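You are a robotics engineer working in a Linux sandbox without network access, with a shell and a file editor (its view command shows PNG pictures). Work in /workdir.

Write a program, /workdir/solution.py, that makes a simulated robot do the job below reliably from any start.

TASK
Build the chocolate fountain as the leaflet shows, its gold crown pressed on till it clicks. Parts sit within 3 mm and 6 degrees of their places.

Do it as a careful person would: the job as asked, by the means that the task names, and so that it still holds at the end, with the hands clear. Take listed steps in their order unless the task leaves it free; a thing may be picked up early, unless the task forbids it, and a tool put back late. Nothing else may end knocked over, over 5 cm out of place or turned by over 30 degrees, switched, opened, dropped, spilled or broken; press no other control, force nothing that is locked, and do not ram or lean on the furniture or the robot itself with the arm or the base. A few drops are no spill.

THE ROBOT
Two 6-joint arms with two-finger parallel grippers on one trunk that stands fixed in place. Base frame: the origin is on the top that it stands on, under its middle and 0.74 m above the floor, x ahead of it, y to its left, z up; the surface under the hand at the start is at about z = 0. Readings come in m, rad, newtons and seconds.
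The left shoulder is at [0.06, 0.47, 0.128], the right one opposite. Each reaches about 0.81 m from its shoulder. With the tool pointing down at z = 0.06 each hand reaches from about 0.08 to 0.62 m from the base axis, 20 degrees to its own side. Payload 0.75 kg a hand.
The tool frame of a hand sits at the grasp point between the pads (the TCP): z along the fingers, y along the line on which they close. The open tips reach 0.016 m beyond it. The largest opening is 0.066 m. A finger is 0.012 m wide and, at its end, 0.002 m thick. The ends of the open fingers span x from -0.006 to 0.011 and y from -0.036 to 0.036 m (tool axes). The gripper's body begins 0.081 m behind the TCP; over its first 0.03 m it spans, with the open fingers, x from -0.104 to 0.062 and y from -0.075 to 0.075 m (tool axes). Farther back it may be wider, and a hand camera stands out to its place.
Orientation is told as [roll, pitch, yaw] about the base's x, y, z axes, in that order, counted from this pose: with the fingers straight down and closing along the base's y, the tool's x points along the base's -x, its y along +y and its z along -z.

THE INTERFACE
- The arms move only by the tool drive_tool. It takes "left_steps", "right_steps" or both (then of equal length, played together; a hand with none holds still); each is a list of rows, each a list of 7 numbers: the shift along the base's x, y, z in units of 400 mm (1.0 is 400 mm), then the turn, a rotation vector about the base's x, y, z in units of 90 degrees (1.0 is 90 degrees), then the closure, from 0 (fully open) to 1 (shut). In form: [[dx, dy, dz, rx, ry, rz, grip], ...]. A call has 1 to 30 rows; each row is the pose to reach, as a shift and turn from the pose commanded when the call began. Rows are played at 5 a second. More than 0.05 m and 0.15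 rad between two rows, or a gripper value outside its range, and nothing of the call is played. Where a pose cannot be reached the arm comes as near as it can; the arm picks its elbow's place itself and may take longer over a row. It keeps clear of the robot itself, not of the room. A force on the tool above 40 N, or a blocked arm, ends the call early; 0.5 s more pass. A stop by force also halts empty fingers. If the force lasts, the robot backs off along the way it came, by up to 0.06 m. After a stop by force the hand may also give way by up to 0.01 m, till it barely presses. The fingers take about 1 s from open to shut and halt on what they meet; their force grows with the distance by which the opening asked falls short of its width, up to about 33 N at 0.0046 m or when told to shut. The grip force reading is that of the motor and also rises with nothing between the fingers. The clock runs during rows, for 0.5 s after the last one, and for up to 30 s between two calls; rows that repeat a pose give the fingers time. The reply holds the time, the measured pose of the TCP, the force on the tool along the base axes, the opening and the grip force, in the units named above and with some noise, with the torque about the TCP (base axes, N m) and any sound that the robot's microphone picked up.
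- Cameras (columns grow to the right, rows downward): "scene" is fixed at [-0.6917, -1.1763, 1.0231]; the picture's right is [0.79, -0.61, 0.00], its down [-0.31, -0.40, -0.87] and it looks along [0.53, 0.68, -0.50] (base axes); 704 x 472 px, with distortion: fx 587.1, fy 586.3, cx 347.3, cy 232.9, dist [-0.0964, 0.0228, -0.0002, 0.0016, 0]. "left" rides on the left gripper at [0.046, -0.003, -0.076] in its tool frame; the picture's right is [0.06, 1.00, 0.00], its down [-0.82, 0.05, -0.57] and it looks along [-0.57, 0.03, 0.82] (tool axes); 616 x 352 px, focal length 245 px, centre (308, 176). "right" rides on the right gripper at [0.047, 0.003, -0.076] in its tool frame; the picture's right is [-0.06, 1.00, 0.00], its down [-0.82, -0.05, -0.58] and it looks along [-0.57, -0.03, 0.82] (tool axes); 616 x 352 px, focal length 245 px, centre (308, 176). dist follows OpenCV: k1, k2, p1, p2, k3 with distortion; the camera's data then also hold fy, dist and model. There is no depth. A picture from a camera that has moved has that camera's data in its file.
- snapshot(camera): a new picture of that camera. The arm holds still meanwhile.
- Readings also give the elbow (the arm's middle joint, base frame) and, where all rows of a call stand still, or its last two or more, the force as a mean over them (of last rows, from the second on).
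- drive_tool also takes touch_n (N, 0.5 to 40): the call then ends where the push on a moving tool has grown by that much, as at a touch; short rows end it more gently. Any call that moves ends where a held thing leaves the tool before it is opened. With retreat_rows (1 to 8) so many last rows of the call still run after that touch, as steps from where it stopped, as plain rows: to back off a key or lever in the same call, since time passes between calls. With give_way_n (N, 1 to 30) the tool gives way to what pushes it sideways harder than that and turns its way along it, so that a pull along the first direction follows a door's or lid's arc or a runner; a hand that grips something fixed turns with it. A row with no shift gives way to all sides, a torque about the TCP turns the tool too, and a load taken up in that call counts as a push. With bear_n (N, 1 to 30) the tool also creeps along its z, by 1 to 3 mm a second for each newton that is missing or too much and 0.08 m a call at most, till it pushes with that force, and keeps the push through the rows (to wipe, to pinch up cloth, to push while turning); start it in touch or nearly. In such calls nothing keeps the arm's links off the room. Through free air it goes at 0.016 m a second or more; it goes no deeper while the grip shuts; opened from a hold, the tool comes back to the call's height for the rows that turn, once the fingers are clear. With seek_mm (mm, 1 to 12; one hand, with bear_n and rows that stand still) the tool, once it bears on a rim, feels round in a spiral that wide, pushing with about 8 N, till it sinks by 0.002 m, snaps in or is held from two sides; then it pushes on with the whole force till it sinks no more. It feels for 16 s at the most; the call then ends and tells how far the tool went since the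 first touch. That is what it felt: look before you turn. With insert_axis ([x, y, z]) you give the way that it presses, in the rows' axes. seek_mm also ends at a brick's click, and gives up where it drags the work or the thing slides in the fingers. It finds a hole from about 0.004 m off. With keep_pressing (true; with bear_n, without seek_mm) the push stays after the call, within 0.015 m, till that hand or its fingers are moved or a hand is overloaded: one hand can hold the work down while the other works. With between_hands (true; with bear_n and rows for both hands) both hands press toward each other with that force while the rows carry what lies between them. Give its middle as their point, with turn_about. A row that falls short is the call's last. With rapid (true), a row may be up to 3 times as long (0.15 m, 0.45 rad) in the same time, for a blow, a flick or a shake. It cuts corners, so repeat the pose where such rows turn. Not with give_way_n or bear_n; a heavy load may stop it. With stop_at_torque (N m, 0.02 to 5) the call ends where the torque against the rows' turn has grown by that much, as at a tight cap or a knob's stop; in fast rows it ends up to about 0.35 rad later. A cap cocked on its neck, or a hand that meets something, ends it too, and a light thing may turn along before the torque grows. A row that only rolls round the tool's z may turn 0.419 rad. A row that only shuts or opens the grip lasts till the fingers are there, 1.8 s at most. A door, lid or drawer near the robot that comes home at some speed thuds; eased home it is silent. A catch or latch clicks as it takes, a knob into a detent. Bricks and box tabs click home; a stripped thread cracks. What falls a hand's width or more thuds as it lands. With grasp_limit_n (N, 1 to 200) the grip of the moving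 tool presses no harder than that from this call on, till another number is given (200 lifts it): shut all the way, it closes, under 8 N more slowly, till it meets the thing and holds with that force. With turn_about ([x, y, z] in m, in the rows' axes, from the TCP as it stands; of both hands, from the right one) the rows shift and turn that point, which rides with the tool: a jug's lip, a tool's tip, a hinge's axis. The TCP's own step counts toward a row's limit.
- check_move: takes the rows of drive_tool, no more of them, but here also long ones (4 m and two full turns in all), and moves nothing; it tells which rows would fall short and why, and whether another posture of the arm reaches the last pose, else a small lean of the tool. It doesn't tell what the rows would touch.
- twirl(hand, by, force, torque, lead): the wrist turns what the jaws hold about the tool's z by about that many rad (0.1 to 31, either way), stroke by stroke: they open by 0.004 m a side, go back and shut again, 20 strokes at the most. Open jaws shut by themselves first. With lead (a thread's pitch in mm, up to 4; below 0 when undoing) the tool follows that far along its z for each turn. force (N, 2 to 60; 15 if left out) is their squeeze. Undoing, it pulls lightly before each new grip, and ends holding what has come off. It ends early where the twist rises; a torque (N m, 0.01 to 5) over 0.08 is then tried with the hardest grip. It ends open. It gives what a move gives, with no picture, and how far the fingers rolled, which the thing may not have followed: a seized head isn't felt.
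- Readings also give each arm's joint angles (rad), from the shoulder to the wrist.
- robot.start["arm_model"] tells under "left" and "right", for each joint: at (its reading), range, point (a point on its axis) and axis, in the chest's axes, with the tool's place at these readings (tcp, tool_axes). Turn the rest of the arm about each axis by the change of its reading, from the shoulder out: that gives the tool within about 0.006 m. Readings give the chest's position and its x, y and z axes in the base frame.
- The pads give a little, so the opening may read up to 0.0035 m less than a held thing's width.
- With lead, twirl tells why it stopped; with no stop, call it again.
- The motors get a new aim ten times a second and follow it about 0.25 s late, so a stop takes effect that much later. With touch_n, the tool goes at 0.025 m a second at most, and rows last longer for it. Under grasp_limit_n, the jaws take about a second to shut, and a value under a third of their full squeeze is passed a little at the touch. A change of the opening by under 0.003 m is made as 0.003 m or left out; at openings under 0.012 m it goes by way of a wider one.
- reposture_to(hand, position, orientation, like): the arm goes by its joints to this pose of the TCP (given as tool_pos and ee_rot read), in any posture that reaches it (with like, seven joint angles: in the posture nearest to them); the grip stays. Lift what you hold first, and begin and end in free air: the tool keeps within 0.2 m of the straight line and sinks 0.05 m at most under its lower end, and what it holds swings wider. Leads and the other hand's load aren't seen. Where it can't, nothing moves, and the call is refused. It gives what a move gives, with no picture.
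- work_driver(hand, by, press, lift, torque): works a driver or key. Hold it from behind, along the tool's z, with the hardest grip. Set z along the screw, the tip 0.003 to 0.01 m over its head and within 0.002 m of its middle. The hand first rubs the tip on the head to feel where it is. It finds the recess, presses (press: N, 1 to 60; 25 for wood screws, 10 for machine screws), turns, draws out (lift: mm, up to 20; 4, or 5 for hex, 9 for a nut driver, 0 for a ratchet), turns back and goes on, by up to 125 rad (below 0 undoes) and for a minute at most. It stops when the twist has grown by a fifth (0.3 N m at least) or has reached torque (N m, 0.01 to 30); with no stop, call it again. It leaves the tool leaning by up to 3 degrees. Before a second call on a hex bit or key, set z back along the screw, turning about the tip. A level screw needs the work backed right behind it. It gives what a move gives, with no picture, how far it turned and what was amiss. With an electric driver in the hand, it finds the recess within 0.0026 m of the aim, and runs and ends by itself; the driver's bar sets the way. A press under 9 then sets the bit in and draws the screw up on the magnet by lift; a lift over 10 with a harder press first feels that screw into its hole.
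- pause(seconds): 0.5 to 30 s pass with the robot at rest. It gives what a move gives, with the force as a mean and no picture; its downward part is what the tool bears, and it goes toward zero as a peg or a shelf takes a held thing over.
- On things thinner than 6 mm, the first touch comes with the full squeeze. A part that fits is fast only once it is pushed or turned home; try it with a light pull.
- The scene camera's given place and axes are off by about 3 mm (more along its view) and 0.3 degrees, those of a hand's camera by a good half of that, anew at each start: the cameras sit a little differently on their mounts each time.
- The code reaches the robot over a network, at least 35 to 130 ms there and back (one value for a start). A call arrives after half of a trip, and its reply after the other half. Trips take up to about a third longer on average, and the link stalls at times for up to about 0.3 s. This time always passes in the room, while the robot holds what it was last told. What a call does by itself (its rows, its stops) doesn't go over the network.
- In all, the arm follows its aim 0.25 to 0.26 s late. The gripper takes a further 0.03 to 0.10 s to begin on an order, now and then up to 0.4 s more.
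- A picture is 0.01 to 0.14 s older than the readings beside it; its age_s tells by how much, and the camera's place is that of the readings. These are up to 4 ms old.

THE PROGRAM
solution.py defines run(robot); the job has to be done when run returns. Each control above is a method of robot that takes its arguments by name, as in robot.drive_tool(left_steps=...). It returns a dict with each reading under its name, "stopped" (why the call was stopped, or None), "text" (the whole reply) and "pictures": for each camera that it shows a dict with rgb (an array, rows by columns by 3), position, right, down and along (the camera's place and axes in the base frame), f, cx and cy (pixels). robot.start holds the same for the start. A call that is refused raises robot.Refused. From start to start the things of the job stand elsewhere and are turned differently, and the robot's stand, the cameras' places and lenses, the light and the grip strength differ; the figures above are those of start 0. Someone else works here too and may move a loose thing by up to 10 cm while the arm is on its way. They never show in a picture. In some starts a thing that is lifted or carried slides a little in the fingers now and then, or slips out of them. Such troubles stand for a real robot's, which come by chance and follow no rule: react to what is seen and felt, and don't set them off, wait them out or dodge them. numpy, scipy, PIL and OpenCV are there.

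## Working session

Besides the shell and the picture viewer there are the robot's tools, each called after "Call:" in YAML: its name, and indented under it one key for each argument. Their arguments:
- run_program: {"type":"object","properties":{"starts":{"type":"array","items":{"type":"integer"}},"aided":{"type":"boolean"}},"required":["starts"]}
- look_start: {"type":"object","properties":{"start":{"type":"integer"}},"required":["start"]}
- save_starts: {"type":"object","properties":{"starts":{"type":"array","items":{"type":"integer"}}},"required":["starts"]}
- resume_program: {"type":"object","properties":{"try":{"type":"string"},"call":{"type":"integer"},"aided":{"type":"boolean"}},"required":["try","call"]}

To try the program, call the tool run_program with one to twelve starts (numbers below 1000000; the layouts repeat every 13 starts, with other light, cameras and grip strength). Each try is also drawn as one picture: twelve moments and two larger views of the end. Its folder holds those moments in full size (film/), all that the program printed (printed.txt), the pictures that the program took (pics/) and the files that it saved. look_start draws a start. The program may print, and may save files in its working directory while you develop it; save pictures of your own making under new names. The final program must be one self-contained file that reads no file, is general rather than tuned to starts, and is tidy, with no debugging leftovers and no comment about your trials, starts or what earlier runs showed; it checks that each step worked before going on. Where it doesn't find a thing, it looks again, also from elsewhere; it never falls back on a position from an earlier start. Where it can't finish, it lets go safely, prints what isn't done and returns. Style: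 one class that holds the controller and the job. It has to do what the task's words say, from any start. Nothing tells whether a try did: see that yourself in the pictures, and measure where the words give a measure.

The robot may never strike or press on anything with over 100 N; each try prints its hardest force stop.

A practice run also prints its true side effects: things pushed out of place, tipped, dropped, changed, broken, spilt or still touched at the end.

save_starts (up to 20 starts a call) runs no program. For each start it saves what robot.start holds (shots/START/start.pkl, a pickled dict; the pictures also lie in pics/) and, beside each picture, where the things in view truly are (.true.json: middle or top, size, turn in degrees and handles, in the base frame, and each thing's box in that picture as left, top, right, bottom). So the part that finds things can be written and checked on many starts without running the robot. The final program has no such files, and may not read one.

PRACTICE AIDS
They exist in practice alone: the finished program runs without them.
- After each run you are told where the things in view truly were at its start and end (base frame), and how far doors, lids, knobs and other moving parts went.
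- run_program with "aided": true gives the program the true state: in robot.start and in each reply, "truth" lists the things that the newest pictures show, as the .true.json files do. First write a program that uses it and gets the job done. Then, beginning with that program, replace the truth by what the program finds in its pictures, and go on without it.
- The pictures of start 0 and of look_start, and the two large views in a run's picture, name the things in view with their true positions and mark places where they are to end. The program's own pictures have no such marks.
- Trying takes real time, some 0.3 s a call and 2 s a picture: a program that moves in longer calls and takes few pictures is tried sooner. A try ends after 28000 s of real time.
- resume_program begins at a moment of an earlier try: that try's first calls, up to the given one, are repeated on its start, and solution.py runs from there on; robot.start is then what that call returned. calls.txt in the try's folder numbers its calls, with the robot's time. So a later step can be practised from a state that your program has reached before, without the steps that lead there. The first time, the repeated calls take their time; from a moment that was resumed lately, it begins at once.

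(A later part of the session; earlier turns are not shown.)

```bash
cd /workdir && wc -l dev/src/*.py && cat dev/src/a_geom.py dev/src/b_shapes.py
```

```text
  217 dev/src/a_geom.py
  166 dev/src/b_shapes.py
  204 dev/src/c_vision.py
   43 dev/src/d_plan.py
  279 dev/src/e_state.py
  205 dev/src/f_move.py
  177 dev/src/g_find.py
  140 dev/src/h_pick.py
  156 dev/src/i_place.py
   79 dev/src/j_job.py
 1666 total
"""Builds the chocolate fountain: basin, auger, column, three tiers, crown and guide go onto the base.

One Kalman filter holds the arms' unknown errors and the poses of all things. It is fed by fitting
the things' outlines to the hand cameras' pictures. One hand carries a part while the other watches.
Lengths are in metres, except in the tables of shapes and grips, which are in millimetres.
"""
import itertools
from contextlib import contextmanager
from types import SimpleNamespace as Record

import cv2
import numpy as np
from scipy.spatial import ConvexHull, cKDTree
from scipy.spatial.transform import Rotation

MM = 1e-3
DEG = np.pi / 180
UP = np.array([0.0, 0.0, 1.0])
FINGERS_DOWN = np.diag([-1.0, 1.0, -1.0])


# ---------------------------------------------------------------- poses (4 x 4, also in batches)

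def about(axis, angle):
    """Rotation about the x (0), y (1) or z (2) axis."""
    angle = np.asarray(angle, float)
    i, j = (axis + 1) % 3, (axis + 2) % 3
    R = np.zeros(angle.shape + (3, 3))
    R[..., axis, axis] = 1
    R[..., i, i] = R[..., j, j] = np.cos(angle)
    R[..., j, i] = np.sin(angle)
    R[..., i, j] = -R[..., j, i]
    return R


def rotation(vector):
    return cv2.Rodrigues(np.array(vector, float))[0]


def rotation_vector(R):
    return Rotation.from_matrix(R).as_rotvec()


def attitude(yaw, tilt):
    """Tool axes with level jaws and the fingers leaning from the vertical by tilt, toward yaw."""
    return about(2, yaw) @ about(1, -np.asarray(tilt)) @ FINGERS_DOWN


def pose(place, R=np.eye(3)):
    place = np.asarray(place, float)
    T = np.zeros(np.broadcast_shapes(place.shape[:-1], R.shape[:-2]) + (4, 4))
    T[..., :3, :3], T[..., :3, 3], T[..., 3, 3] = R, place, 1
    return T


def inverse(T):
    return pose(-T[:3, 3] @ T[:3, :3], T[:3, :3].T)


def carry(T, points):
    return points @ np.swapaxes(T[..., :3, :3], -1, -2) + T[..., None, :3, 3]


def shifted(T, step):
    return pose(T[..., :3, 3] + step, T[..., :3, :3])


def backed(T, distance):
    """Tool poses drawn back along the fingers."""
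    return shifted(T, -distance * T[..., :3, 2])


def motion(twist, centre):
    """The pose change that shifts by twist[:3] and turns by twist[3:] about centre."""
    R = rotation(twist[3:])
    return pose(centre + twist[:3] - R @ centre, R)


def twist_between(start, end, centre):
    change = end @ inverse(start)
    return np.r_[carry(change, centre[None])[0] - centre, rotation_vector(change[:3, :3])]


def twist_basis(centre, axes=np.eye(3)):
    """Columns: the twists about the origin of unit shifts along, and turns about, axes at centre."""
    return np.block([[axes, np.cross(centre, axes.T).T], [np.zeros((3, 3)), axes]])


def tilt_of(T):
    return np.arccos(np.clip(T[2, 2], -1, 1))


def yaw_of(vector):
    return np.arctan2(vector[..., 1], vector[..., 0])


def wrap(angle, period=2 * np.pi):
    return (angle + period / 2) % period - period / 2


def unit(vectors):
    return vectors / (np.linalg.norm(vectors, axis=-1, keepdims=True) + 1e-12)


# ---------------------------------------------------------------- the arms

HANDS = ("left", "right")
OTHER = {"left": "right", "right": "left"}
SIDE = {"left": 1, "right": -1}
SHOULDER = {hand: np.array([0.06, 0.47 * SIDE[hand], 0.128]) for hand in HANDS}
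UPPER_ARM, FOREARM, WRIST_TO_TOOL = np.array([0.0595, 0.0, 0.3]), 0.3, 0.1998
JOINT_LOW = np.array([-3.054, -1.815, 0.035, -3.054, -1.833, -3.054])
JOINT_HIGH = np.array([3.054, 1.222, 3.107, 3.054, 2.199, 3.054])
LINK_WEIGHTS = (7.8, 7.8, 8.8)
OPENING = 0.066


def chain(hand, q):
    """The tool's pose, and each joint's origin and axis, at the joint angles q."""
    sense = -SIDE[hand]
    turret = about(2, sense * q[..., 0])
    upper = turret @ about(1, q[..., 1])
    fore = upper @ about(1, q[..., 2])
    fork = fore @ about(2, sense * q[..., 3])
    tool = fork @ about(1, q[..., 4]) @ about(2, sense * q[..., 5])
    elbow = SHOULDER[hand] + upper @ UPPER_ARM
    wrist = elbow + FOREARM * fore[..., 2]
    shoulder = np.broadcast_to(SHOULDER[hand], elbow.shape)
    origins = np.stack([shoulder, shoulder, elbow, wrist, wrist, wrist], -2)
    axes = np.stack([sense * turret[..., 2], turret[..., 1], turret[..., 1],
                     sense * fore[..., 2], fork[..., 1], sense * tool[..., 2]], -2)
    return pose(wrist + WRIST_TO_TOOL * tool[..., 2], tool), origins, axes


def joint_angles(hand, T):
    """Joint angles for tool poses, the wrist always bent to the same side; NaN out of reach."""
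    sense, R = -SIDE[hand], T[..., :3, :3]
    wrist = T[..., :3, 3] - WRIST_TO_TOOL * R[..., 2] - SHOULDER[hand]
    upper, crank = np.linalg.norm(UPPER_ARM), np.arctan2(UPPER_ARM[0], UPPER_ARM[2])
    cosine = ((wrist ** 2).sum(-1) - upper ** 2 - FOREARM ** 2) / (2 * upper * FOREARM)
    fold = np.arccos(np.where(np.abs(cosine) < 1, cosine, np.nan))
    heading = np.arctan2(wrist[..., 1], wrist[..., 0])
    lean = (np.arctan2(np.hypot(wrist[..., 0], wrist[..., 1]), wrist[..., 2])
            - np.arctan2(FOREARM * np.sin(fold), upper + FOREARM * cosine) - crank)
    M = np.swapaxes(about(2, heading) @ about(1, lean + fold + crank), -1, -2) @ R
    return np.stack([sense * heading, lean, fold + crank,
                     sense * np.arctan2(M[..., 1, 2], M[..., 0, 2]), np.arccos(np.clip(M[..., 2, 2], -1, 1)),
                     sense * np.arctan2(M[..., 2, 1], -M[..., 2, 0])], -1)


def gravity_torques(hand, q):
    """Torque on joints 1 to 4 from the arm's own weight, and from one newton in the jaws."""
    tool, origins, axes = chain(hand, q)

    def lever(point):
        return (np.cross(point - origins, -UP) * axes).sum(1)[1:5]

    centres = (origins[1:3].mean(0), origins[2:4].mean(0), tool[:3, 3] - 0.11 * tool[:3, 2])
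    borne = ([1, 0, 0, 0], [1, 1, 0, 0], [1, 1, 1, 1])
    own = sum(weight * lever(centre) * by for weight, centre, by in zip(LINK_WEIGHTS, centres, borne))
    return own, lever(tool[:3, 3])


def half_spaces(corners):
    return np.unique(ConvexHull(corners).equations.round(6), axis=0)


def hand_hulls(gap):
    """Convex pieces of a hand, as corners in the tool's frame."""
    tip = [(x, y, 14) for x in (-3, 10) for y in (0, 2)] + [
        (-11, 0, -50), (-26, 27, -50), (23, 0, -50), (23, 27, -50)]
    knee = [(x, y, z) for x, z in ((-11, -50), (30, -51), (15, -66), (17, -81), (-17, -81)) for y in (0, 26)]
    fingers = [(np.array(piece) * MM + [0, gap / 2, 0]) * [1, side, 1]
               for piece in (tip, knee) for side in (1, -1)]
    boxes = (((-30, 30), (-75, 75), (-115, -81)), ((-104, 64), (-28, 28), (-140, -81)),
             ((-40, 40), (-40, 40), (-230, -115)))
    return fingers + [np.array(list(itertools.product(*box))) * MM for box in boxes]


def finger_balls(gap):
    """Rows of x, y, z and radius in the tool's frame."""
    balls = []
    for t in np.linspace(0, 1, 7):
        radius = 2 + 12 * t
        for x, side in itertools.product((-2 - 10 * t, 9 + 7 * t), (1, -1)):
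            balls.append((x, side * (gap / 2 / MM + radius), 13 - 75 * t, radius))
    return np.array(balls) * MM


PALM_BALLS = MM * np.array(
    [(x, y, -96, 15) for x in (-15, 0, 15) for y in np.linspace(-60, 60, 7)]
    + [(x, y, -98, 17) for x in np.linspace(-87, 45, 8) for y in (-14, 14)]
    + [(46, 0, -78, 16), (-78, 0, -125, 28), (-40, 0, -125, 30), (35, 0, -120, 27)]
    + [(0, 0, z, 42) for z in (-130, -165, -200)])


def arm_balls(hand, q, gap):
    """The fingers, the palm, the forearm and the upper arm, each as balls in the arm's frame."""
    tool, origins, _ = chain(hand, q)
    share = np.linspace(0, 1, 7)[:, None]

    def with_radius(centres, radius):
        return np.concatenate([centres, np.broadcast_to(radius, centres.shape[:-1])[..., None]], -1)

    def link(a, b):
        return with_radius(origins[..., a:a + 1, :] * (1 - share) + origins[..., b:b + 1, :] * share, 0.04)

    fingers, palm = (with_radius(carry(tool, b[:, :3]), b[:, 3]) for b in (finger_balls(gap), PALM_BALLS))
    return fingers, palm, link(2, 3), link(1, 2)


def ball_gap(a, b):
    """The least distance between each set of balls in a and the balls b."""
    gaps = [cKDTree(b[b[:, 3] == radius, :3]).query(a[..., :3])[0] - radius for radius in np.unique(b[:, 3])]
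    return (np.min(gaps, axis=0) - a[..., 3]).min(-1)


# ---------------------------------------------------------------- the things

SHARP, ROUND, UNSEEN = 1, 0, -1
FIELD_REACH = 120


def turned(profile, tint=None, probes=(), helix=None, solid=None, clarity=1.0):
    """A turned thing. profile: radius, height and kind of edge, counter-clockwise round its section.

    probes are rings that show the colour tint; solid is the section that hides and blocks, if other;
    clarity tells how well its edges show.
    """
    rows = np.array(profile + profile[:1], float)
    section = rows[:, :2] if solid is None else np.array(solid + solid[:1], float)
    r, z = rows[:, 0] * MM, rows[:, 1] * MM
    normals = unit(np.c_[np.diff(z), -np.diff(r)])
    radius, height = section.max(0)
    field = np.ones((int(height) + 2 * FIELD_REACH, int(radius) + FIELD_REACH), np.uint8)
    cv2.fillPoly(field, [np.round(section + [0, FIELD_REACH]).astype(np.int32)], 0)
    return Record(r=r, z=z, kind=rows[:, 2], normals=normals, section=section * MM, radius=radius * MM,
                  height=height * MM, tint=tint, probes=np.array(probes) * MM, helix=helix, clarity=clarity,
                  field=cv2.distanceTransform(field, cv2.DIST_L2, cv2.DIST_MASK_PRECISE) * MM)


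def tier(radius, height, bore):
    collar, shoulder = bore + 3, height - 11
    dome = [(radius + (collar - radius) * t,
             0.6 + (shoulder - 0.6) * t * (1 + (1 - t) * (1.35 + 0.95 * (1 - 2 * t))), ROUND)
            for t in (0, 0.08, 0.18, 0.3, 0.45, 0.6, 0.8)]
    return turned([(radius - 2, 0, UNSEEN), (radius, 0, SHARP)] + dome + [
        (collar, shoulder, SHARP), (collar, height, SHARP), (bore, height, SHARP), (bore, height - 13.4, SHARP),
        (collar, height - 13.5, UNSEEN), (0.75 * radius, 0.55 * shoulder, UNSEEN)])


SHAPES = {
    "base": turned([(0, 0.5, UNSEEN), (77.8, 0.5, SHARP), (77.9, 12, ROUND), (76.4, 35, ROUND), (72.4, 63.4, ROUND),
                    (69.2, 69.4, ROUND), (62.3, 70, SHARP), (7.9, 70, SHARP), (7.9, 100.4, ROUND),
                    (6.5, 102, UNSEEN), (4.5, 102, UNSEEN), (4.5, 115, UNSEEN), (0, 115, UNSEEN)],
                   "red", [(68, 69)]),
    "basin": turned([(8.2, 0, UNSEEN), (68.7, 0, SHARP), (89, 31.8, ROUND), (90.9, 32.8, SHARP), (90.9, 35, SHARP),
                     (85.3, 35, SHARP), (69, 6.2, SHARP), (65, 4, UNSEEN), (15.5, 4, SHARP),
                     (15.5, 28.3, ROUND), (13.8, 30, SHARP), (8.2, 30, SHARP)]),
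    "holder": turned([(0, 0, UNSEEN), (35.8, 0, SHARP), (35.8, 7.6, SHARP), (8, 7.7, UNSEEN), (8, 20, UNSEEN),
                      (0, 20, UNSEEN)], "dark", [(27, 7.6)]),
    "auger": turned([(0, 0, UNSEEN), (13.6, 0, SHARP), (13.6, 17.5, SHARP), (6.9, 17.6, UNSEEN), (6.9, 120, SHARP),
                     (3, 120, ROUND), (3, 142, ROUND), (1.5, 145, ROUND), (0, 145, UNSEEN)],
                    helix=(13.5 * MM, 14 * MM, 6.75, (115 * MM, 117 * MM)), clarity=0.7,
                    solid=[(0, 0), (13.5, 0), (13.5, 117), (7, 117), (7, 120), (3, 120), (3, 145), (0, 145)]),
    "column": turned([(15.8, 0, UNSEEN), (26.45, 0, SHARP), (26.45, 58, SHARP), (23.95, 58, SHARP),
                      (23.95, 93, SHARP), (21.45, 93, SHARP), (21.45, 125, SHARP), (18.95, 125, SHARP),
                      (18.95, 155, SHARP), (15.8, 155, SHARP)]),
    "large tier": tier(67.4, 34, 24.4),
    "medium tier": tier(54.6, 31, 21.9),
    "small tier": tier(42.7, 28, 19.4),
    "crown": turned([(19.5, 0, UNSEEN), (23, 0, SHARP), (23, 16, ROUND), (29, 26, SHARP), (26, 26, SHARP),
                     (20, 16, ROUND), (20, 15, SHARP), (16, 15, SHARP), (16, 10, SHARP), (19.5, 10, UNSEEN)],
                    "gold", [(24, 23)], clarity=0.75),
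    "guide": turned([(3.4, 0, UNSEEN), (13.8, 0, SHARP), (13.8, 7.8, UNSEEN), (18.5, 7.8, SHARP),
                     (18.5, 10.8, SHARP), (10, 10.8, ROUND), (10, 34, SHARP), (3.4, 34, SHARP)],
                    "dark", [(14, 10.8), (6, 34)], clarity=0.8),
}
LABEL_RADIUS, LABEL_HEIGHTS, LABEL_SPAN = 76.4 * MM, (31 * MM, 36 * MM, 41 * MM), 60
LEAFLET_FACE = np.array([(-96, -210, 0), (-96, 210, 0), (39, 210, 265), (39, -210, 265)]) * MM
LEAFLET_HULL = half_spaces(np.vstack([LEAFLET_FACE, LEAFLET_FACE[:2] * [-1, 1, 1]]))
MAST_FOOT = turned([(0, 0, UNSEEN), (55, 0, UNSEEN), (55, 600, UNSEEN), (0, 600, UNSEEN)])
ARM_FOOT = turned([(0, 0, UNSEEN), (105, 0, UNSEEN), (105, 25, UNSEEN), (70, 25, UNSEEN), (70, 150, UNSEEN),
                   (0, 150, UNSEEN)])
FIXTURES = [(MAST_FOOT, pose([0, 0, 0]))] + [(ARM_FOOT, pose(SHOULDER[hand] * [1, 1, 0])) for hand in HANDS]


def distance_to(shape, T, points):
    """Distance of points from a turned thing at T, cut off at about FIELD_REACH."""
    local = (points - T[:3, 3]) @ T[:3, :3] / MM
    rows, columns = shape.field.shape
    row = np.clip(local[..., 2] + FIELD_REACH + 0.5, 0, rows - 1).astype(int)
    column = np.minimum(np.hypot(local[..., 0], local[..., 1]) + 0.5, columns - 1).astype(int)
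    return shape.field[row, column]


def ring(radius, height, angles):
    return np.c_[radius * np.cos(angles), radius * np.sin(angles), np.broadcast_to(height, angles.shape)]


def underside(shape, T):
    """The height of the lowest point of a turned thing at T."""
    return T[2, 3] + (shape.section @ [-np.hypot(T[2, 0], T[2, 1]), T[2, 2]]).min()


def resting(shape, tilt):
    """The pose of a turned thing that rests on the table at a tilt, its middle over the origin."""
    T = pose(np.zeros(3), about(1, tilt))
    return shifted(T, [-T[0, 2] * shape.height / 2, 0, -underside(shape, T)])


def surface_balls(shape):
    """Small balls that cover a turned thing."""
    corners, angles = shape.section, np.arange(12) * np.pi / 6
    stops = [a + (b - a) * t for a, b in zip(corners, corners[1:])
             for t in np.arange(0, 1, 0.03 / np.linalg.norm(b - a))]
    points = np.vstack([ring(r, z, angles) for r, z in stops])
    return np.c_[points, np.full(len(points), 0.04 * shape.radius)]


def hidden_by_turned(section, points, eye, skin=0.25 * MM, start=1.2 * MM):
    """Which points a turned solid hides from the eye; both are given in its frame."""
    ray = eye - points
    length = np.linalg.norm(ray, axis=1, keepdims=True)
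    (x, y, z), (dx, dy, dz) = points.T[..., None], (ray / length).T[..., None]
    step = np.diff(section, axis=0)
    inward = skin * unit(np.c_[-step[:, 1], step[:, 0]])
    (r0, z0), (r1, z1) = (section[:-1] + inward).T, (section[1:] + inward).T
    flat = np.abs(z1 - z0) < 1e-6
    with np.errstate(all="ignore"):
        t = (z0 - z) / dz
        r = np.hypot(x + t * dx, y + t * dy)
        hit = flat & (t > start) & (t < length) & (np.abs(r - (r0 + r1) / 2) < np.abs(r1 - r0) / 2 - skin)
        slope = (r1 - r0) / (z1 - z0)
        here = r0 + slope * (z - z0)
        a, b = dx * dx + dy * dy - (slope * dz) ** 2, x * dx + y * dy - here * slope * dz
        root = np.sqrt(b * b - a * (x * x + y * y - here * here))
        for t in ((root - b) / a, (-root - b) / a):
            hit |= ~flat & (t > start) & (t < length) & ((z + t * dz - z0) * (z + t * dz - z1) < 0)
    return hit.any(1)


def hidden_by_hull(planes, points):
    """Which points a convex solid hides from an eye at the origin."""
    along = points @ planes[:, :3].T
    with np.errstate(all="ignore"):
        t = -planes[:, 3] / along
    return np.where(along < 0, t, 0).max(1).clip(0) < np.where(along > 0, t, 1).min(1).clip(None, 1)


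def outline(shape, eye, spacing):
    """Points and tangents of the edges that a turned thing shows to the eye, all in its frame."""
    r, z, (nr, nz) = shape.r, shape.z, shape.normals.T
    away, bearing = np.hypot(eye[0], eye[1]), np.arctan2(eye[1], eye[0])
    points, tangents = [], []
    for i in range(len(nr)):
        if r[i] > 0 and shape.kind[i] != UNSEEN:
            angles = np.linspace(0, 2 * np.pi, max(12, int(2 * np.pi * r[i] / spacing)), endpoint=False)
            before, after = (nr[j] * (away * np.cos(angles - bearing) - r[i]) + nz[j] * (eye[2] - z[i]) > 0
                             for j in (i - 1, i))
            angles = angles[before | after if shape.kind[i] == SHARP else before ^ after]
            points.append(ring(r[i], z[i], angles))
            tangents.append(ring(1, 0, angles + np.pi / 2))
        if nr[i] > 0.05 and max(shape.kind[i:i + 2]) != UNSEEN:
            cosine = (nr[i] * r[i] - nz[i] * (eye[2] - z[i])) / (nr[i] * away + 1e-12)
            if abs(cosine) < 1:
                count = max(1, int(np.hypot(r[i + 1] - r[i], z[i + 1] - z[i]) / spacing))
                t = np.tile((np.arange(count) + 0.5) / count, 2)
                angles = bearing + np.repeat([1, -1], count) * np.arccos(cosine)
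                points.append(ring(r[i] + (r[i + 1] - r[i]) * t, z[i] + (z[i + 1] - z[i]) * t, angles))
                tangents.append(ring(-nz[i], nr[i], angles))
    if shape.helix:
        radius, pitch, turns, tops = shape.helix
        angles = -np.arange(0, 2 * np.pi * turns, spacing / radius)
        angles = angles[away * np.cos(angles - bearing) > radius]
        for top in tops:
            points.append(ring(radius, top + pitch * angles / (2 * np.pi), angles))
            tangents.append(unit(ring(radius, pitch / (2 * np.pi), angles + np.pi / 2)))
    points, tangents = np.vstack(points), np.vstack(tangents)
    seen = ~hidden_by_turned(np.c_[r, z], points, eye)
    return points[seen], tangents[seen]
```

```bash
cd /workdir && cat dev/src/c_vision.py
```

```text
# ---------------------------------------------------------------- pictures (all in the camera's frame)

EDGE_NOISE = 0.6
SLANT_STEP = 5 * DEG


def develop(picture):
    """A picture with its lens and a map of its edges' directions, as doubled angles."""
    image = cv2.GaussianBlur(picture["rgb"].astype(np.float32), (0, 0), 0.6)
    gx, gy = (cv2.Sobel(image, cv2.CV_32F, *order) / 8 for order in ((1, 0), (0, 1)))
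    xx, yy, xy = (gx * gx).mean(2), (gy * gy).mean(2), (gx * gy).mean(2)
    directions = np.dstack([xx - yy, 2 * xy]) / (xx + yy + 25)[..., None]
    return Record(image=image, directions=directions, f=picture["f"], size=np.array(image.shape[1::-1]),
                  centre=np.array([picture["cx"], picture["cy"]]) - 0.5)


def project(view, points):
    return points[..., :2] / np.maximum(points[..., 2:], 1e-3) * view.f + view.centre


def in_picture(view, points, border=4):
    pixels = project(view, points)
    return (points[..., 2] > 0.015) & ((pixels > border) & (pixels < view.size - 1 - border)).all(-1)


def edge_normals(points, tangents):
    along = unit(tangents[..., :2] * points[..., 2:] - points[..., :2] * tangents[..., 2:])
    return np.stack([-along[..., 1], along[..., 0]], -1)


def nearest_edges(view, pixels, normals, reach):
    """For each pixel, the offset along its normal to the likeliest edge, and that edge's weight."""
    t = np.arange(-reach - 1, reach + 1.01, 0.5)
    line = pixels[:, None] + normals[:, None] * t[:, None]
    sideways = np.c_[-normals[:, 1], normals[:, 0]][:, None]
    colours = sum(cv2.remap(view.image, (line + k * sideways).astype(np.float32), None, cv2.INTER_CUBIC,
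                            borderMode=cv2.BORDER_REPLICATE) for k in (-1, 0, 1)) / 3
    slope = np.sqrt(((colours[:, 2:] - colours[:, :-2]) ** 2).mean(2))
    a, b, c, t = slope[:, :-2], slope[:, 1:-1], slope[:, 2:], t[2:-2]
    peak = (b >= a) & (b > c) & (b > 2.5)
    best = np.arange(len(pixels)), (peak * b / (b + 8) * np.exp(-0.5 * (t / (0.8 * reach)) ** 2)).argmax(1)
    a, b, c = a[best], b[best], c[best]
    return t[best[1]] + 0.25 * (a - c) / np.minimum(a - 2 * b + c, -1e-6) * peak[best], \
        peak[best] * b * b / (b * b + 36)


def pixel_slopes(view, points, normals, centre):
    """How far each point moves along its normal, in pixels, for a twist about centre."""
    depth = points[:, 2:]
    slope = np.c_[normals, -(normals * points[:, :2]).sum(1, keepdims=True) / depth] * view.f / depth
    return np.c_[slope, np.cross(points - centre, slope)]


def refine(view, points, tangents, centre, prior, twist, reaches):
    """Moves edge points onto the picture's edges. prior is the twist's information matrix."""
    for reach in reaches:
        T = motion(twist, centre)
        moved = carry(T, points)
        normals = edge_normals(moved, tangents @ T[:3, :3].T)
        offsets, strength = nearest_edges(view, project(view, moved), normals, reach)
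        slopes, step = pixel_slopes(view, moved, normals, centre + twist[:3]), np.zeros(6)
        for _ in range(4):
            misses = offsets - slopes @ step
            weights = strength / (1 + (misses / (0.3 * reach)) ** 2) / EDGE_NOISE ** 2
            information = slopes.T @ (slopes * weights[:, None])
            step = np.linalg.solve(information + prior, slopes.T @ (weights * offsets) - prior @ twist)
        twist = twist + step
    found, surprise = (strength * (np.abs(offsets - slopes @ step) < 0.7)).mean(), twist @ prior @ twist
    return Record(twist=twist, information=information, score=found - 0.004 * surprise, surprise=surprise)


def shape_changes(slopes, spread, most=200):
    """Twists that cover the covariance spread, so close together that edges move by few pixels between them."""
    values, vectors = np.linalg.eigh(spread)
    root = vectors * np.sqrt(np.maximum(values, 0))
    _, blurs, mixes = np.linalg.svd(slopes @ root / np.sqrt(len(slopes)), full_matrices=False)
    step = 1.6
    while np.prod(2 * np.floor(2.5 * blurs / step) + 1) > most:
        step *= 1.1
    stops = np.array(list(itertools.product(*(np.arange(-count, count + 1) * step / max(blur, 0.1)
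                                              for blur, count in zip(blurs, np.floor(2.5 * blurs / step))))))
    return stops[np.linalg.norm(stops, axis=1) < 2.8] @ mixes @ root.T


def likely_twists(view, points, tangents, centre, spread, keep=5):
    """Twists within the covariance spread at which the points lie on many edges of their direction.

    A swing about the camera only shifts the picture, so all swings are tried at once with a template.
    """
    sway = pixel_slopes(view, np.array([centre, centre]), np.eye(2), centre)
    swing = twist_basis(-centre)[:, 3:5]
    swing = swing @ np.linalg.inv(sway @ swing)
    sway_spread, rest = sway @ spread @ sway.T + 0.25 * np.eye(2), np.eye(6) - swing @ sway
    reach = int(min(90, 3 + 3.5 * np.sqrt(np.diag(sway_spread).max())))
    border = reach + 60
    field = cv2.copyMakeBorder(cv2.GaussianBlur(view.directions, (0, 0), 1.2), *[border] * 4, cv2.BORDER_CONSTANT)
    shifts = np.dstack(np.meshgrid(*[np.arange(-reach, reach + 1)] * 2))
    penalty = 0.002 * ((shifts @ np.linalg.inv(sway_spread)) * shifts).sum(2)
    found, slopes = [], pixel_slopes(view, points, edge_normals(points, tangents), centre)
    for twist in shape_changes(slopes, rest @ spread @ rest.T):
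        T = motion(twist, centre)
        moved = carry(T, points)
        nx, ny = edge_normals(moved, tangents @ T[:3, :3].T).T
        pixels = np.clip(np.round(project(view, moved)), -59, view.size + 58).astype(int)
        low, high = pixels.min(0), pixels.max(0)
        template = np.zeros((*(high - low + 1)[::-1], 2), np.float32)
        np.add.at(template, tuple((pixels - low).T[::-1]), np.c_[nx * nx - ny * ny, 2 * nx * ny])
        (left, top), (right, bottom) = low + border - reach, high + border + reach + 1
        fit = cv2.matchTemplate(field[top:bottom, left:right], template, cv2.TM_CCORR) / len(points) - penalty
        for _ in range(2):
            best = np.unravel_index(fit.argmax(), fit.shape)
            found.append((fit[best], twist, shifts[best]))
            fit[np.abs(shifts - shifts[best]).max(2) < 4] = -1
    twists = []
    for _, twist, shift in sorted(found, key=lambda entry: -entry[0])[:keep]:
        wanted = project(view, centre + twist[:3]) + shift
        for _ in range(3):
            twist = twist + swing @ (wanted - project(view, centre + twist[:3]))
        twists.append(twist)
    return twists


def tint_map(view, tint):
    red, green, blue = np.moveaxis(view.image, 2, 0)
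    if tint == "red":
        return (red > 1.8 * green) & (red > 1.6 * blue) & (red > 45)
    if tint == "gold":
        return (red > 1.9 * blue) & (green > 1.5 * blue) & (green > 0.55 * red) & (red > 45)
    return view.image.max(2) < 0.45 * np.percentile(green, 85)


def read_map(view, layer, points):
    """A map's values where the points show, and whether they do."""
    seen = in_picture(view, points)
    column, row = np.moveaxis(np.where(seen[..., None], project(view, points) + 0.5, 0).astype(int), -1, 0)
    return layer[row, column], seen & view.free[row, column]


def edge_support(view, points, tangents):
    """For each set of edge points: the mean agreement with the picture, times the share seen; and that share."""
    directions, seen = read_map(view, view.soft, points)
    nx, ny = np.moveaxis(edge_normals(points, tangents), -1, 0)
    agreement = directions[..., 0] * (nx * nx - ny * ny) + directions[..., 1] * 2 * nx * ny
    return (agreement * seen).mean(-1), seen.mean(-1)


def sketches(shape, count=144):
    """Edge points and tangents of a turned thing, for eyes ever farther off its axis by SLANT_STEP."""
    eyes = 0.4 * about(1, np.arange(SLANT_STEP / 2, np.pi, SLANT_STEP)) @ UP + shape.height / 2 * UP
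    edges = [np.stack(outline(shape, eye, shape.radius / 12)) for eye in eyes]
    return np.array([both[:, np.linspace(0, both.shape[1] - 1, count).astype(int)] for both in edges], np.float32)


def turned_support(view, shape, sketch, poses):
    """edge_support for a turned thing at each of the poses, lessened where its colour is missing."""
    T = inverse(view.camera) @ poses
    middle = T[:, :3, 3] + T[:, :3, 2] * shape.height / 2
    showing = in_picture(view, middle, -30) & (np.linalg.norm(middle, axis=1) < 0.62)
    eye = -np.einsum("ni,nij->nj", unit(middle[showing]), T[showing, :3, :3])
    T = (T[showing] @ pose(np.zeros(3), about(2, yaw_of(eye)))).astype(np.float32)
    points, tangents = np.swapaxes(sketch[(np.arccos(eye[:, 2]) / SLANT_STEP).astype(int)], 0, 1)
    support, share = np.zeros((2, len(poses)))
    support[showing], share[showing] = edge_support(view, carry(T, points), tangents @ np.swapaxes(T[:, :3, :3], 1, 2))
    if shape.tint:
        probes = np.vstack([ring(r, z, np.arange(8) * np.pi / 4) for r, z in shape.probes])
        tinted, seen = read_map(view, tint_map(view, shape.tint), carry(T, probes))
        support[showing] *= np.minimum(1, 1.6 * (tinted & seen).sum(1) / np.maximum(seen.sum(1), 1))
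    return support, share


def leaflet_support(view, places, yaw):
    sides = np.roll(LEAFLET_FACE, -1, 0) - LEAFLET_FACE
    points = (LEAFLET_FACE + sides * np.linspace(0.02, 0.98, 16)[:, None, None]).reshape(-1, 3)
    T = inverse(view.camera) @ pose(places, about(2, yaw))
    return edge_support(view, carry(T, points), np.tile(unit(sides), (16, 1)) @ T[0, :3, :3].T)


def grid(xs, ys, step, height=0.0):
    x, y = np.meshgrid(np.arange(*xs, step), np.arange(*ys, step))
    return np.c_[x.ravel(), y.ravel(), np.full(x.size, height)]


def likely_poses(views, shape, tilt, places, most=8):
    """Scores and poses at which a turned thing, resting at a tilt on one of the places, best explains the pictures."""
    sketch, scores, poses = sketches(shape), [], []
    turns = 1 + int(np.pi * max(shape.height, 2 * shape.radius) * np.sin(tilt) / (8 * MM))
    for yaw in np.arange(turns) * 2 * np.pi / turns:
        T = pose(places, about(2, yaw)) @ resting(shape, tilt)
        support, share = np.sum([turned_support(view, shape, sketch[:, :, ::3], T) for view in views], axis=0)
        best = np.argsort(-support / (share + 0.5))[:1000]
        scores.append((support / (share + 0.5))[best])
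        poses.append(T[best])
    score, poses, peaks = np.concatenate(scores), np.concatenate(poses), []
    ends = carry(poses, np.outer([0, shape.height], UP))
    for _ in range(most):
        peaks.append(poses[score.argmax()])
        score[np.linalg.norm(ends - ends[score.argmax()], axis=2).max(1) < 0.015] = -1
    around = shifted(np.array(peaks)[:, None], grid((-4.5 * MM, 5 * MM), (-4.5 * MM, 5 * MM), 1.5 * MM))
    support, share = np.stack([turned_support(view, shape, sketch, around.reshape(-1, 4, 4)) for view in views],
                              axis=1).reshape(2, len(views), most, -1)
    scores = support.max(2).sum(0) / (share.mean(2).sum(0) + 0.4)
    return list(zip(scores, around[np.arange(most), support.sum(0).argmax(1)]))
```

```bash
cd /workdir && cat dev/src/d_plan.py dev/src/e_state.py
```

```text
# ---------------------------------------------------------------- the workplace and the steps

TABLE = ((0.03, 0.74), (-0.68, 0.56))
CLUTTER_HEIGHT, TALLEST_THING = 0.09, 0.18
SHOULDER_GIVE = 0.0036
REST = (20, 0.22, 0.33, 10)
SURVEY = ((70, 0.22, 0.31, -10), (70, 0.14, 0.31, 0), (-10, 0.14, 0.31, 0), (0, 0.26, 0.31, -10),
          (40, 0.22, 0.31, -10), (30, 0.34, 0.31, 0), (20, 0.38, 0.31, 20), (40, 0.42, 0.31, 0))
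SURVEY_TURNS = (0, 10, -10)
CALIBRATION = ((0, 50), (35, 45), (-35, 45), (0, 35))
SEARCH = ((0, 60), (45, 55), (-45, 55))
SIDE_VIEWS = ((0, 30), (40, 30), (-40, 30))
SIGHT_OFF_FINGERS = 0.2
APPROACH, CLOSING_IN, LIFT, LOAD_SWAY = (0.09, 0.045, 0.018), (0.008, 0.003, 0.0), 0.06, 20 * DEG
PRESS_GAP, PRESS_STEP, PRESS_LIMIT = 34 * MM, 6 * MM, 38
EMPTY_GAP, SPARE_GAP = 3 * MM, 26 * MM
HANDY_REACH = 0.36
SEATED = np.array([4, 4, 2.5]) * MM
ATTEMPTS, TRIES_PER_HOLD = 10, 3
AUGER_TURNS = (10 * DEG, 50 * DEG, 30 * DEG)
FINGER_CORNER, PAD_WIDTH = np.array([10, 0, 15]) * MM, 13 * MM


def part(tilts, gates, **lengths):
    return Record(tilts=np.array(tilts) * DEG, gates=[(onto, mm * MM) for onto, mm in gates.items()],
                  **{key: mm * MM for key, mm in lengths.items()})


# In the leaflet's order. A part is gripped where it is width thick, the fingers leaning by one of tilts,
# their lowest corner tip above its foot and their ends depth beyond its axis. Its hole's mouth lies mouth
# above its foot, and its foot ends seat above the table. On the way down, the mouth meets a close fit on
# each thing named in gates, so far above the seat.
PARTS = {
    "basin": part((30, 35, 40), {"base": 32}, width=31, tip=11, depth=17, mouth=0, seat=70),
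    "auger": part((35, 42, 49), {"base": 13}, width=26, tip=75, depth=16, mouth=0, seat=102),
    "column": part((54, 58, 62, 66), {"auger": 146, "basin": 26}, width=48, tip=64, depth=16, mouth=0, seat=74),
    "large tier": part((46, 50, 54), {"column": 35}, width=55, tip=24, depth=10, mouth=20, seat=112),
    "medium tier": part((46, 50, 54), {"column": 32}, width=50, tip=21, depth=10, mouth=17, seat=150),
    "small tier": part((42, 46, 50, 54), {"column": 30}, width=45, tip=18, depth=10, mouth=14, seat=185),
    "crown": part((42, 46, 50, 54), {"column": 9}, width=58, tip=14, depth=14, mouth=0, seat=220),
    "guide": part((0, 15, 30, 42, 50), {"auger": 21, "column": 8}, width=20, tip=20, depth=11, mouth=0, seat=226),
}

# ---------------------------------------------------------------- the controller and the job

ARM_ERRORS = {
    "offset": np.array([0.9, 0.9, 0.9, 3.5, 3.5, 3.5]) * DEG,
    "sag": np.array([0.001, 0.003, 0.008, 0.008]),
    "stand": np.array([5 * MM] * 3 + [0.3 * DEG] * 2),
    "mount": np.array([1.5 * MM] * 3 + [0.2 * DEG] * 3),
    "drift": np.array([0.4 * MM] * 3 + [0.08 * DEG] * 3),
    "load": np.zeros(4),
}
READING_NOISE = np.array([0.12 * MM] * 3 + [0.03 * DEG] * 3)
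SURE_FIT, GOOD_FIT, FAINT_FIT = 0.55, 0.4, 0.3
SURE_FIND, FAINT_FIND, LEAFLET_SUPPORT = 0.66, 0.5, 0.06


def spread(level, height, tilt, yaw=0.0):
    """Standard deviations of a pose, from millimetres and degrees."""
    return np.array([level * MM, level * MM, height * MM, tilt * DEG, tilt * DEG, yaw * DEG])


ON_TABLE, LYING, ON_PEG, ON_TOWER = spread(2.5, 0.1, 0.1), spread(3, 4, 3), spread(0.5, 0.5, 1), spread(1.5, 4, 3)
IN_HAND = np.array([1 * MM] * 3 + [1 * DEG] * 3)
CREEP = np.array([0.35 * MM, 0.05 * MM, 0.35 * MM, 0.2 * DEG, 0.5 * DEG, 0.2 * DEG])
SLIP = np.array([4 * MM, 0.3 * MM, 4 * MM, 0.4 * DEG, 5 * DEG, 0.4 * DEG])
SLIDES, SWINGS = np.arange(8, 41, 8) * MM, np.array([-28, -14, 14, 28]) * DEG


class FountainBuilder:
    """Estimates where everything is, moves the two arms and does the steps of the leaflet."""

    def __init__(self, robot):
        self.robot = robot
        self.slots, deviations = {}, []
        blocks = [((hand, kind), sigma) for hand in HANDS for kind, sigma in ARM_ERRORS.items()]
        for key, sigma in blocks + [(name, np.zeros(6)) for name in SHAPES]:
            self.slots[key] = slice(len(deviations), len(deviations) + len(sigma))
            deviations += list(sigma)
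        self.x, self.P = np.zeros(len(deviations)), np.diag(np.square(deviations))
        self.things, self.leaflet, self.tower, self.floor = {}, None, ["base"], TALLEST_THING
        self.motors, self.gap, self.mount = {}, {}, {}
        self.clicked, self.base_seen, self.tries_left, self.origin = False, True, 0, None
        self.troubles, self.survey_turns = (RuntimeError, robot.Refused), itertools.cycle(SURVEY_TURNS)
        self.grip = dict.fromkeys(HANDS, 0.0)
        self.take(robot.start)
        for hand in HANDS:
            picture = robot.start["pictures"][hand]
            axes = Rotation.from_matrix(np.array([picture[k] for k in ("right", "down", "along")]).T)
            self.mount[hand] = inverse(chain(hand, self.motors[hand])[0]) @ pose(picture["position"], axes.as_matrix())

    # ------------------------------------------------------------ what is known

    def take(self, reply):
        """Takes over the readings of a reply."""
        self.reply, motors = self.listen(reply), {}
        for hand in HANDS:
            coarse = np.delete(np.array(reply[hand + "_joint angles"], float), 2)
            R = Rotation.from_euler("xyz", reply[hand + "_ee_rot"]).as_matrix() @ FINGERS_DOWN
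            fine = joint_angles(hand, pose(reply[hand + "_tool_pos"], R))
            motors[hand] = fine if np.abs(fine - coarse).max() < 0.02 else coarse
        self.assume(motors, {hand: reply[hand + "_finger_gap"] for hand in HANDS})
        return reply

    def listen(self, reply):
        heard = [line for line in reply.get("text", "").splitlines() if line.startswith("heard")]
        self.clicked |= any("snap" in line or "click" in line for line in heard)
        return reply

    def assume(self, motors, gap):
        """Puts the arms' model into a posture. The error that the model leaves fades with the way gone."""
        for hand, before in self.motors.items():
            way = np.abs(motors[hand] - before) @ [0.5, 0.5, 0.4, 0.1, 0.2, 0.05]
            if way > 0:
                kept, slot = np.exp(-way / 0.3), self.slots[hand, "drift"]
                self.x[slot] *= kept
                self.P[slot] *= kept
                self.P[:, slot] *= kept
                self.P[slot, slot] += np.diag((1 - kept ** 2) * ARM_ERRORS["drift"] ** 2 + READING_NOISE ** 2)
        self.motors, self.gap = motors, gap

    @contextmanager
    def as_in(self, view):
        """Puts the arms' model back to where a picture was taken, for the time being."""
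        now = self.motors, self.gap
        self.assume(view.motors, view.gap)
        yield
        self.assume(*now)

    def error(self, hand, kind):
        return self.x[self.slots[hand, kind]]

    def reset(self, key, root):
        """Forgets some errors; root is a square root of their new covariance."""
        slot = self.slots[key]
        self.x[slot] = self.P[slot] = self.P[:, slot] = 0
        self.P[slot, slot] = root @ root.T

    def loosen(self, key, sigma):
        """Adds doubt about a thing's pose; a held thing turns about the grasp point."""
        thing = self.things[key]
        basis = twist_basis(-thing.pose[:3, 3] * (thing.parent in HANDS)) * sigma
        self.P[self.slots[key], self.slots[key]] += basis @ basis.T

    def play(self, hand, q):
        """By how much the links stand off the motors' angles."""
        own, load = gravity_torques(hand, q)
        return self.error(hand, "offset") + np.r_[0, self.error(hand, "sag") * own + self.error(hand, "load") * load, 0]

    def joints(self, hand):
        return self.motors[hand] + self.play(hand, self.motors[hand])

    def stand(self, hand):
        return motion(np.r_[self.error(hand, "stand"), 0], SHOULDER[hand])

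    def frame(self, name):
        """The pose of a tool or a thing, and its twist about the origin per unit of each error."""
        J = np.zeros((6, len(self.x)))
        if name is None:
            return np.eye(4), J
        if name in HANDS:
            T, origins, axes = chain(name, self.joints(name))
            T, hinges = self.stand(name) @ T, np.c_[np.cross(origins, axes), axes].T
            own, load = gravity_torques(name, self.motors[name])
            columns = {"offset": hinges, "sag": hinges[:, 1:5] * own, "load": hinges[:, 1:5] * load,
                       "stand": twist_basis(SHOULDER[name])[:, :5], "drift": twist_basis(T[:3, 3])}
            for kind, block in columns.items():
                J[:, self.slots[name, kind]] = block
            return motion(self.error(name, "drift"), T[:3, 3]) @ T, J
        return self.attached(self.things[name].parent, self.things[name].pose, name)

    def attached(self, parent, local, key):
        T, J = self.frame(parent)
        placed = T @ motion(self.x[self.slots[key]], local[:3, 3]) @ local
        J[:, self.slots[key]] = twist_basis(placed[:3, 3], T[:3, :3])
        return placed, J

    def camera(self, hand):
        return self.attached(hand, self.mount[hand], (hand, "mount"))

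    def where(self, name):
        return self.frame(name)[0]

    def put(self, name, parent, T, sigma):
        """From now on a thing rides on parent (None: the table); sigma is in its own axes."""
        local = inverse(self.where(parent)) @ T
        self.things[name] = Record(parent=parent, pose=local)
        self.reset(name, twist_basis(np.zeros(3), local[:3, :3]) * sigma)

    # ------------------------------------------------------------ seeing

    def look(self, hand):
        view = develop(self.listen(self.robot.snapshot(camera=hand))["pictures"][hand])
        view.hand, view.place, view.motors, view.gap = hand, self.where(hand)[:3, 3], self.motors, self.gap
        return view

    def hand_shadows(self, hand, to_camera):
        """The hands' convex pieces in the camera's frame, a little enlarged."""
        hulls = []
        for owner in HANDS:
            T, own = to_camera @ self.where(owner), owner == hand
            for corners in hand_hulls(self.gap[owner])[:4 if own else None]:
                hulls.append(half_spaces(carry(T, corners)) - [0, 0, 0, (1.2 if own else 2.5) * MM])
        return hulls

    def edges_in_view(self, view, names, change=np.eye(4)):
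        """The points and tangents of those edges that nothing known would hide after a change of the things' pose."""
        to_camera = inverse(self.camera(view.hand)[0])
        poses = {name: to_camera @ self.where(name) for name in self.things}
        hulls, points, tangents = self.hand_shadows(view.hand, to_camera), [], []
        for name in names:
            T = change @ poses[name]
            eye = inverse(T)[:3, 3]
            spacing = 2.5 * np.linalg.norm(eye - UP * SHAPES[name].height / 2) / view.f
            local, along = outline(SHAPES[name], eye, spacing)
            placed = carry(T, local)
            seen = in_picture(view, placed)
            for planes in hulls:
                seen[seen] = ~hidden_by_hull(planes, placed[seen])
            for other in poses.keys() - {name}:
                back = inverse(change @ poses[other] if other in names else poses[other])
                seen[seen] = ~hidden_by_turned(SHAPES[other].section, carry(back, placed[seen]), back[:3, 3], -0.3 * MM)
            points.append(carry(poses[name], local[seen]))
            tangents.append(along[seen] @ poses[name][:3, :3].T)
        return np.vstack(points), np.vstack(tangents)

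    def in_camera(self, hand, name, centre):
        """A thing's pose in a camera's frame, and its twist about centre per unit of each error."""
        (camera, J_camera), (T, J) = self.camera(hand), self.frame(name)
        basis = twist_basis(carry(camera, centre[None])[0], camera[:3, :3])
        return inverse(camera) @ T, np.linalg.solve(basis, J - J_camera)

    def measure(self, view, name, least=GOOD_FIT):
        """Fits a thing to a picture and learns from a good fit; tells whether it was one."""
        with self.as_in(view):
            fit = self.fit(view, name)
            good = fit.score >= least * SHAPES[name].clarity
            if good:
                self.learn(view.hand, name, fit)
        return good

    def follow(self, view, name, sigma, least=GOOD_FIT, moves=()):
        """Like measure, for a thing that may have been moved by about sigma, or by that much more than one of moves."""
        with self.as_in(view):
            thing, before = self.things[name], self.P.copy()
            start, options = thing.pose, [(self.fit(view, name), 0, thing.pose, before)]
            self.loosen(name, sigma)
            for move, cost in [(np.eye(4), 0.04)] + [(move, 0.1) for move in moves]:
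                thing.pose = move @ start
                options.append((self.fit(view, name), cost, thing.pose, self.P))
            fit, _, thing.pose, self.P = max(options, key=lambda option: option[0].score - option[1])
            good = fit.score >= least * SHAPES[name].clarity
            if good:
                self.learn(view.hand, name, fit)
            else:
                thing.pose, self.P = start, before
        return good

    def near(self, views, name):
        """The views that were taken near a thing."""
        return [view for view in views if np.linalg.norm(self.where(name)[:3, 3] - view.place) < 0.45]

    def scores(self, views, name):
        """How well a thing fits each of the near views in which it should show."""
        scores = []
        for view in self.near(views, name):
            with self.as_in(view):
                scores.append(self.fit(view, name).score)
        return [score for score in scores if score]

    def confirm(self, views, name):
        """Learns from the near views that show a thing well; tells whether there was one."""
        return sum(self.measure(view, name) for view in self.near(views, name)) > 0

    def guess(self, views, name, parent, poses, sigma):
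        """Puts a thing at that one of the poses on which two views agree best; tells whether it is sure."""
        def agreement(T):
            self.put(name, parent, T, sigma)
            return min(sorted(self.scores(views, name) + [0])[-min(2, len(views)):])

        if SHAPES[name].helix:
            poses = [T @ pose(np.zeros(3), about(2, yaw)) for T in poses for yaw in np.arange(0, 360, 30) * DEG]
            sigma = sigma + spread(0, 0, 0, 15)
        return agreement(max(poses, key=agreement)) >= SURE_FIT * SHAPES[name].clarity

    def fit(self, view, name):
        """The likeliest pose of a thing in a picture; the base stands for all that is built on it."""
        names = self.tower if name == "base" else [name]
        points, tangents = self.edges_in_view(view, names)
        if len(points) < 25:
            return Record(score=0)
        centre = points.mean(0)
        start, J = self.in_camera(view.hand, name, centre)
        size, away = np.linalg.norm(points - centre, axis=1).mean(), np.linalg.norm(centre)
        pixel, sight = away / view.f, np.r_[centre / away, 0, 0, 0]
        noise = (np.diag([(0.1 * MM) ** 2 + (0.15 * pixel) ** 2] * 3 + [(0.3 * pixel / size) ** 2] * 3)
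                 + np.outer(sight, sight) * (0.25 * pixel * away / size) ** 2)
        doubt = J @ self.P @ J.T + noise
        prior = np.linalg.inv(1.5 * doubt)
        fits = [refine(view, points, tangents, centre, prior, twist, (3, 3, 2, 1.5))
                for twist in likely_twists(view, points[::2], tangents[::2], centre, doubt)]
        best = max(fits, key=lambda fit: fit.score)
        change = motion(best.twist, centre)
        if np.linalg.norm(carry(change, points) - points, axis=1).max() > 6 * pixel:
            edges = self.edges_in_view(view, names, change)
            if len(edges[0]) > 0.6 * len(points):
                best = refine(view, *edges, centre, prior, best.twist, (4, 3, 3, 2, 1.5))
        best.centre, best.noise, best.pose = centre, noise, motion(best.twist, centre) @ start
        best.pull = prior @ best.twist
        return best

    def learn(self, hand, name, fit):
        """The iterated Kalman update by a fitted pose."""
        before, H = self.x.copy(), fit.information
        for _ in range(3):
            T, J = self.in_camera(hand, name, fit.centre)
            gain = self.P @ J.T @ np.linalg.inv(np.eye(6) + H @ (J @ self.P @ J.T + fit.noise))
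            self.x = before + gain @ (H @ (twist_between(T, fit.pose, fit.centre) + J @ (self.x - before)) + fit.pull)
        self.P = self.P - gain @ H @ J @ self.P
        self.P = (self.P + self.P.T) / 2
```

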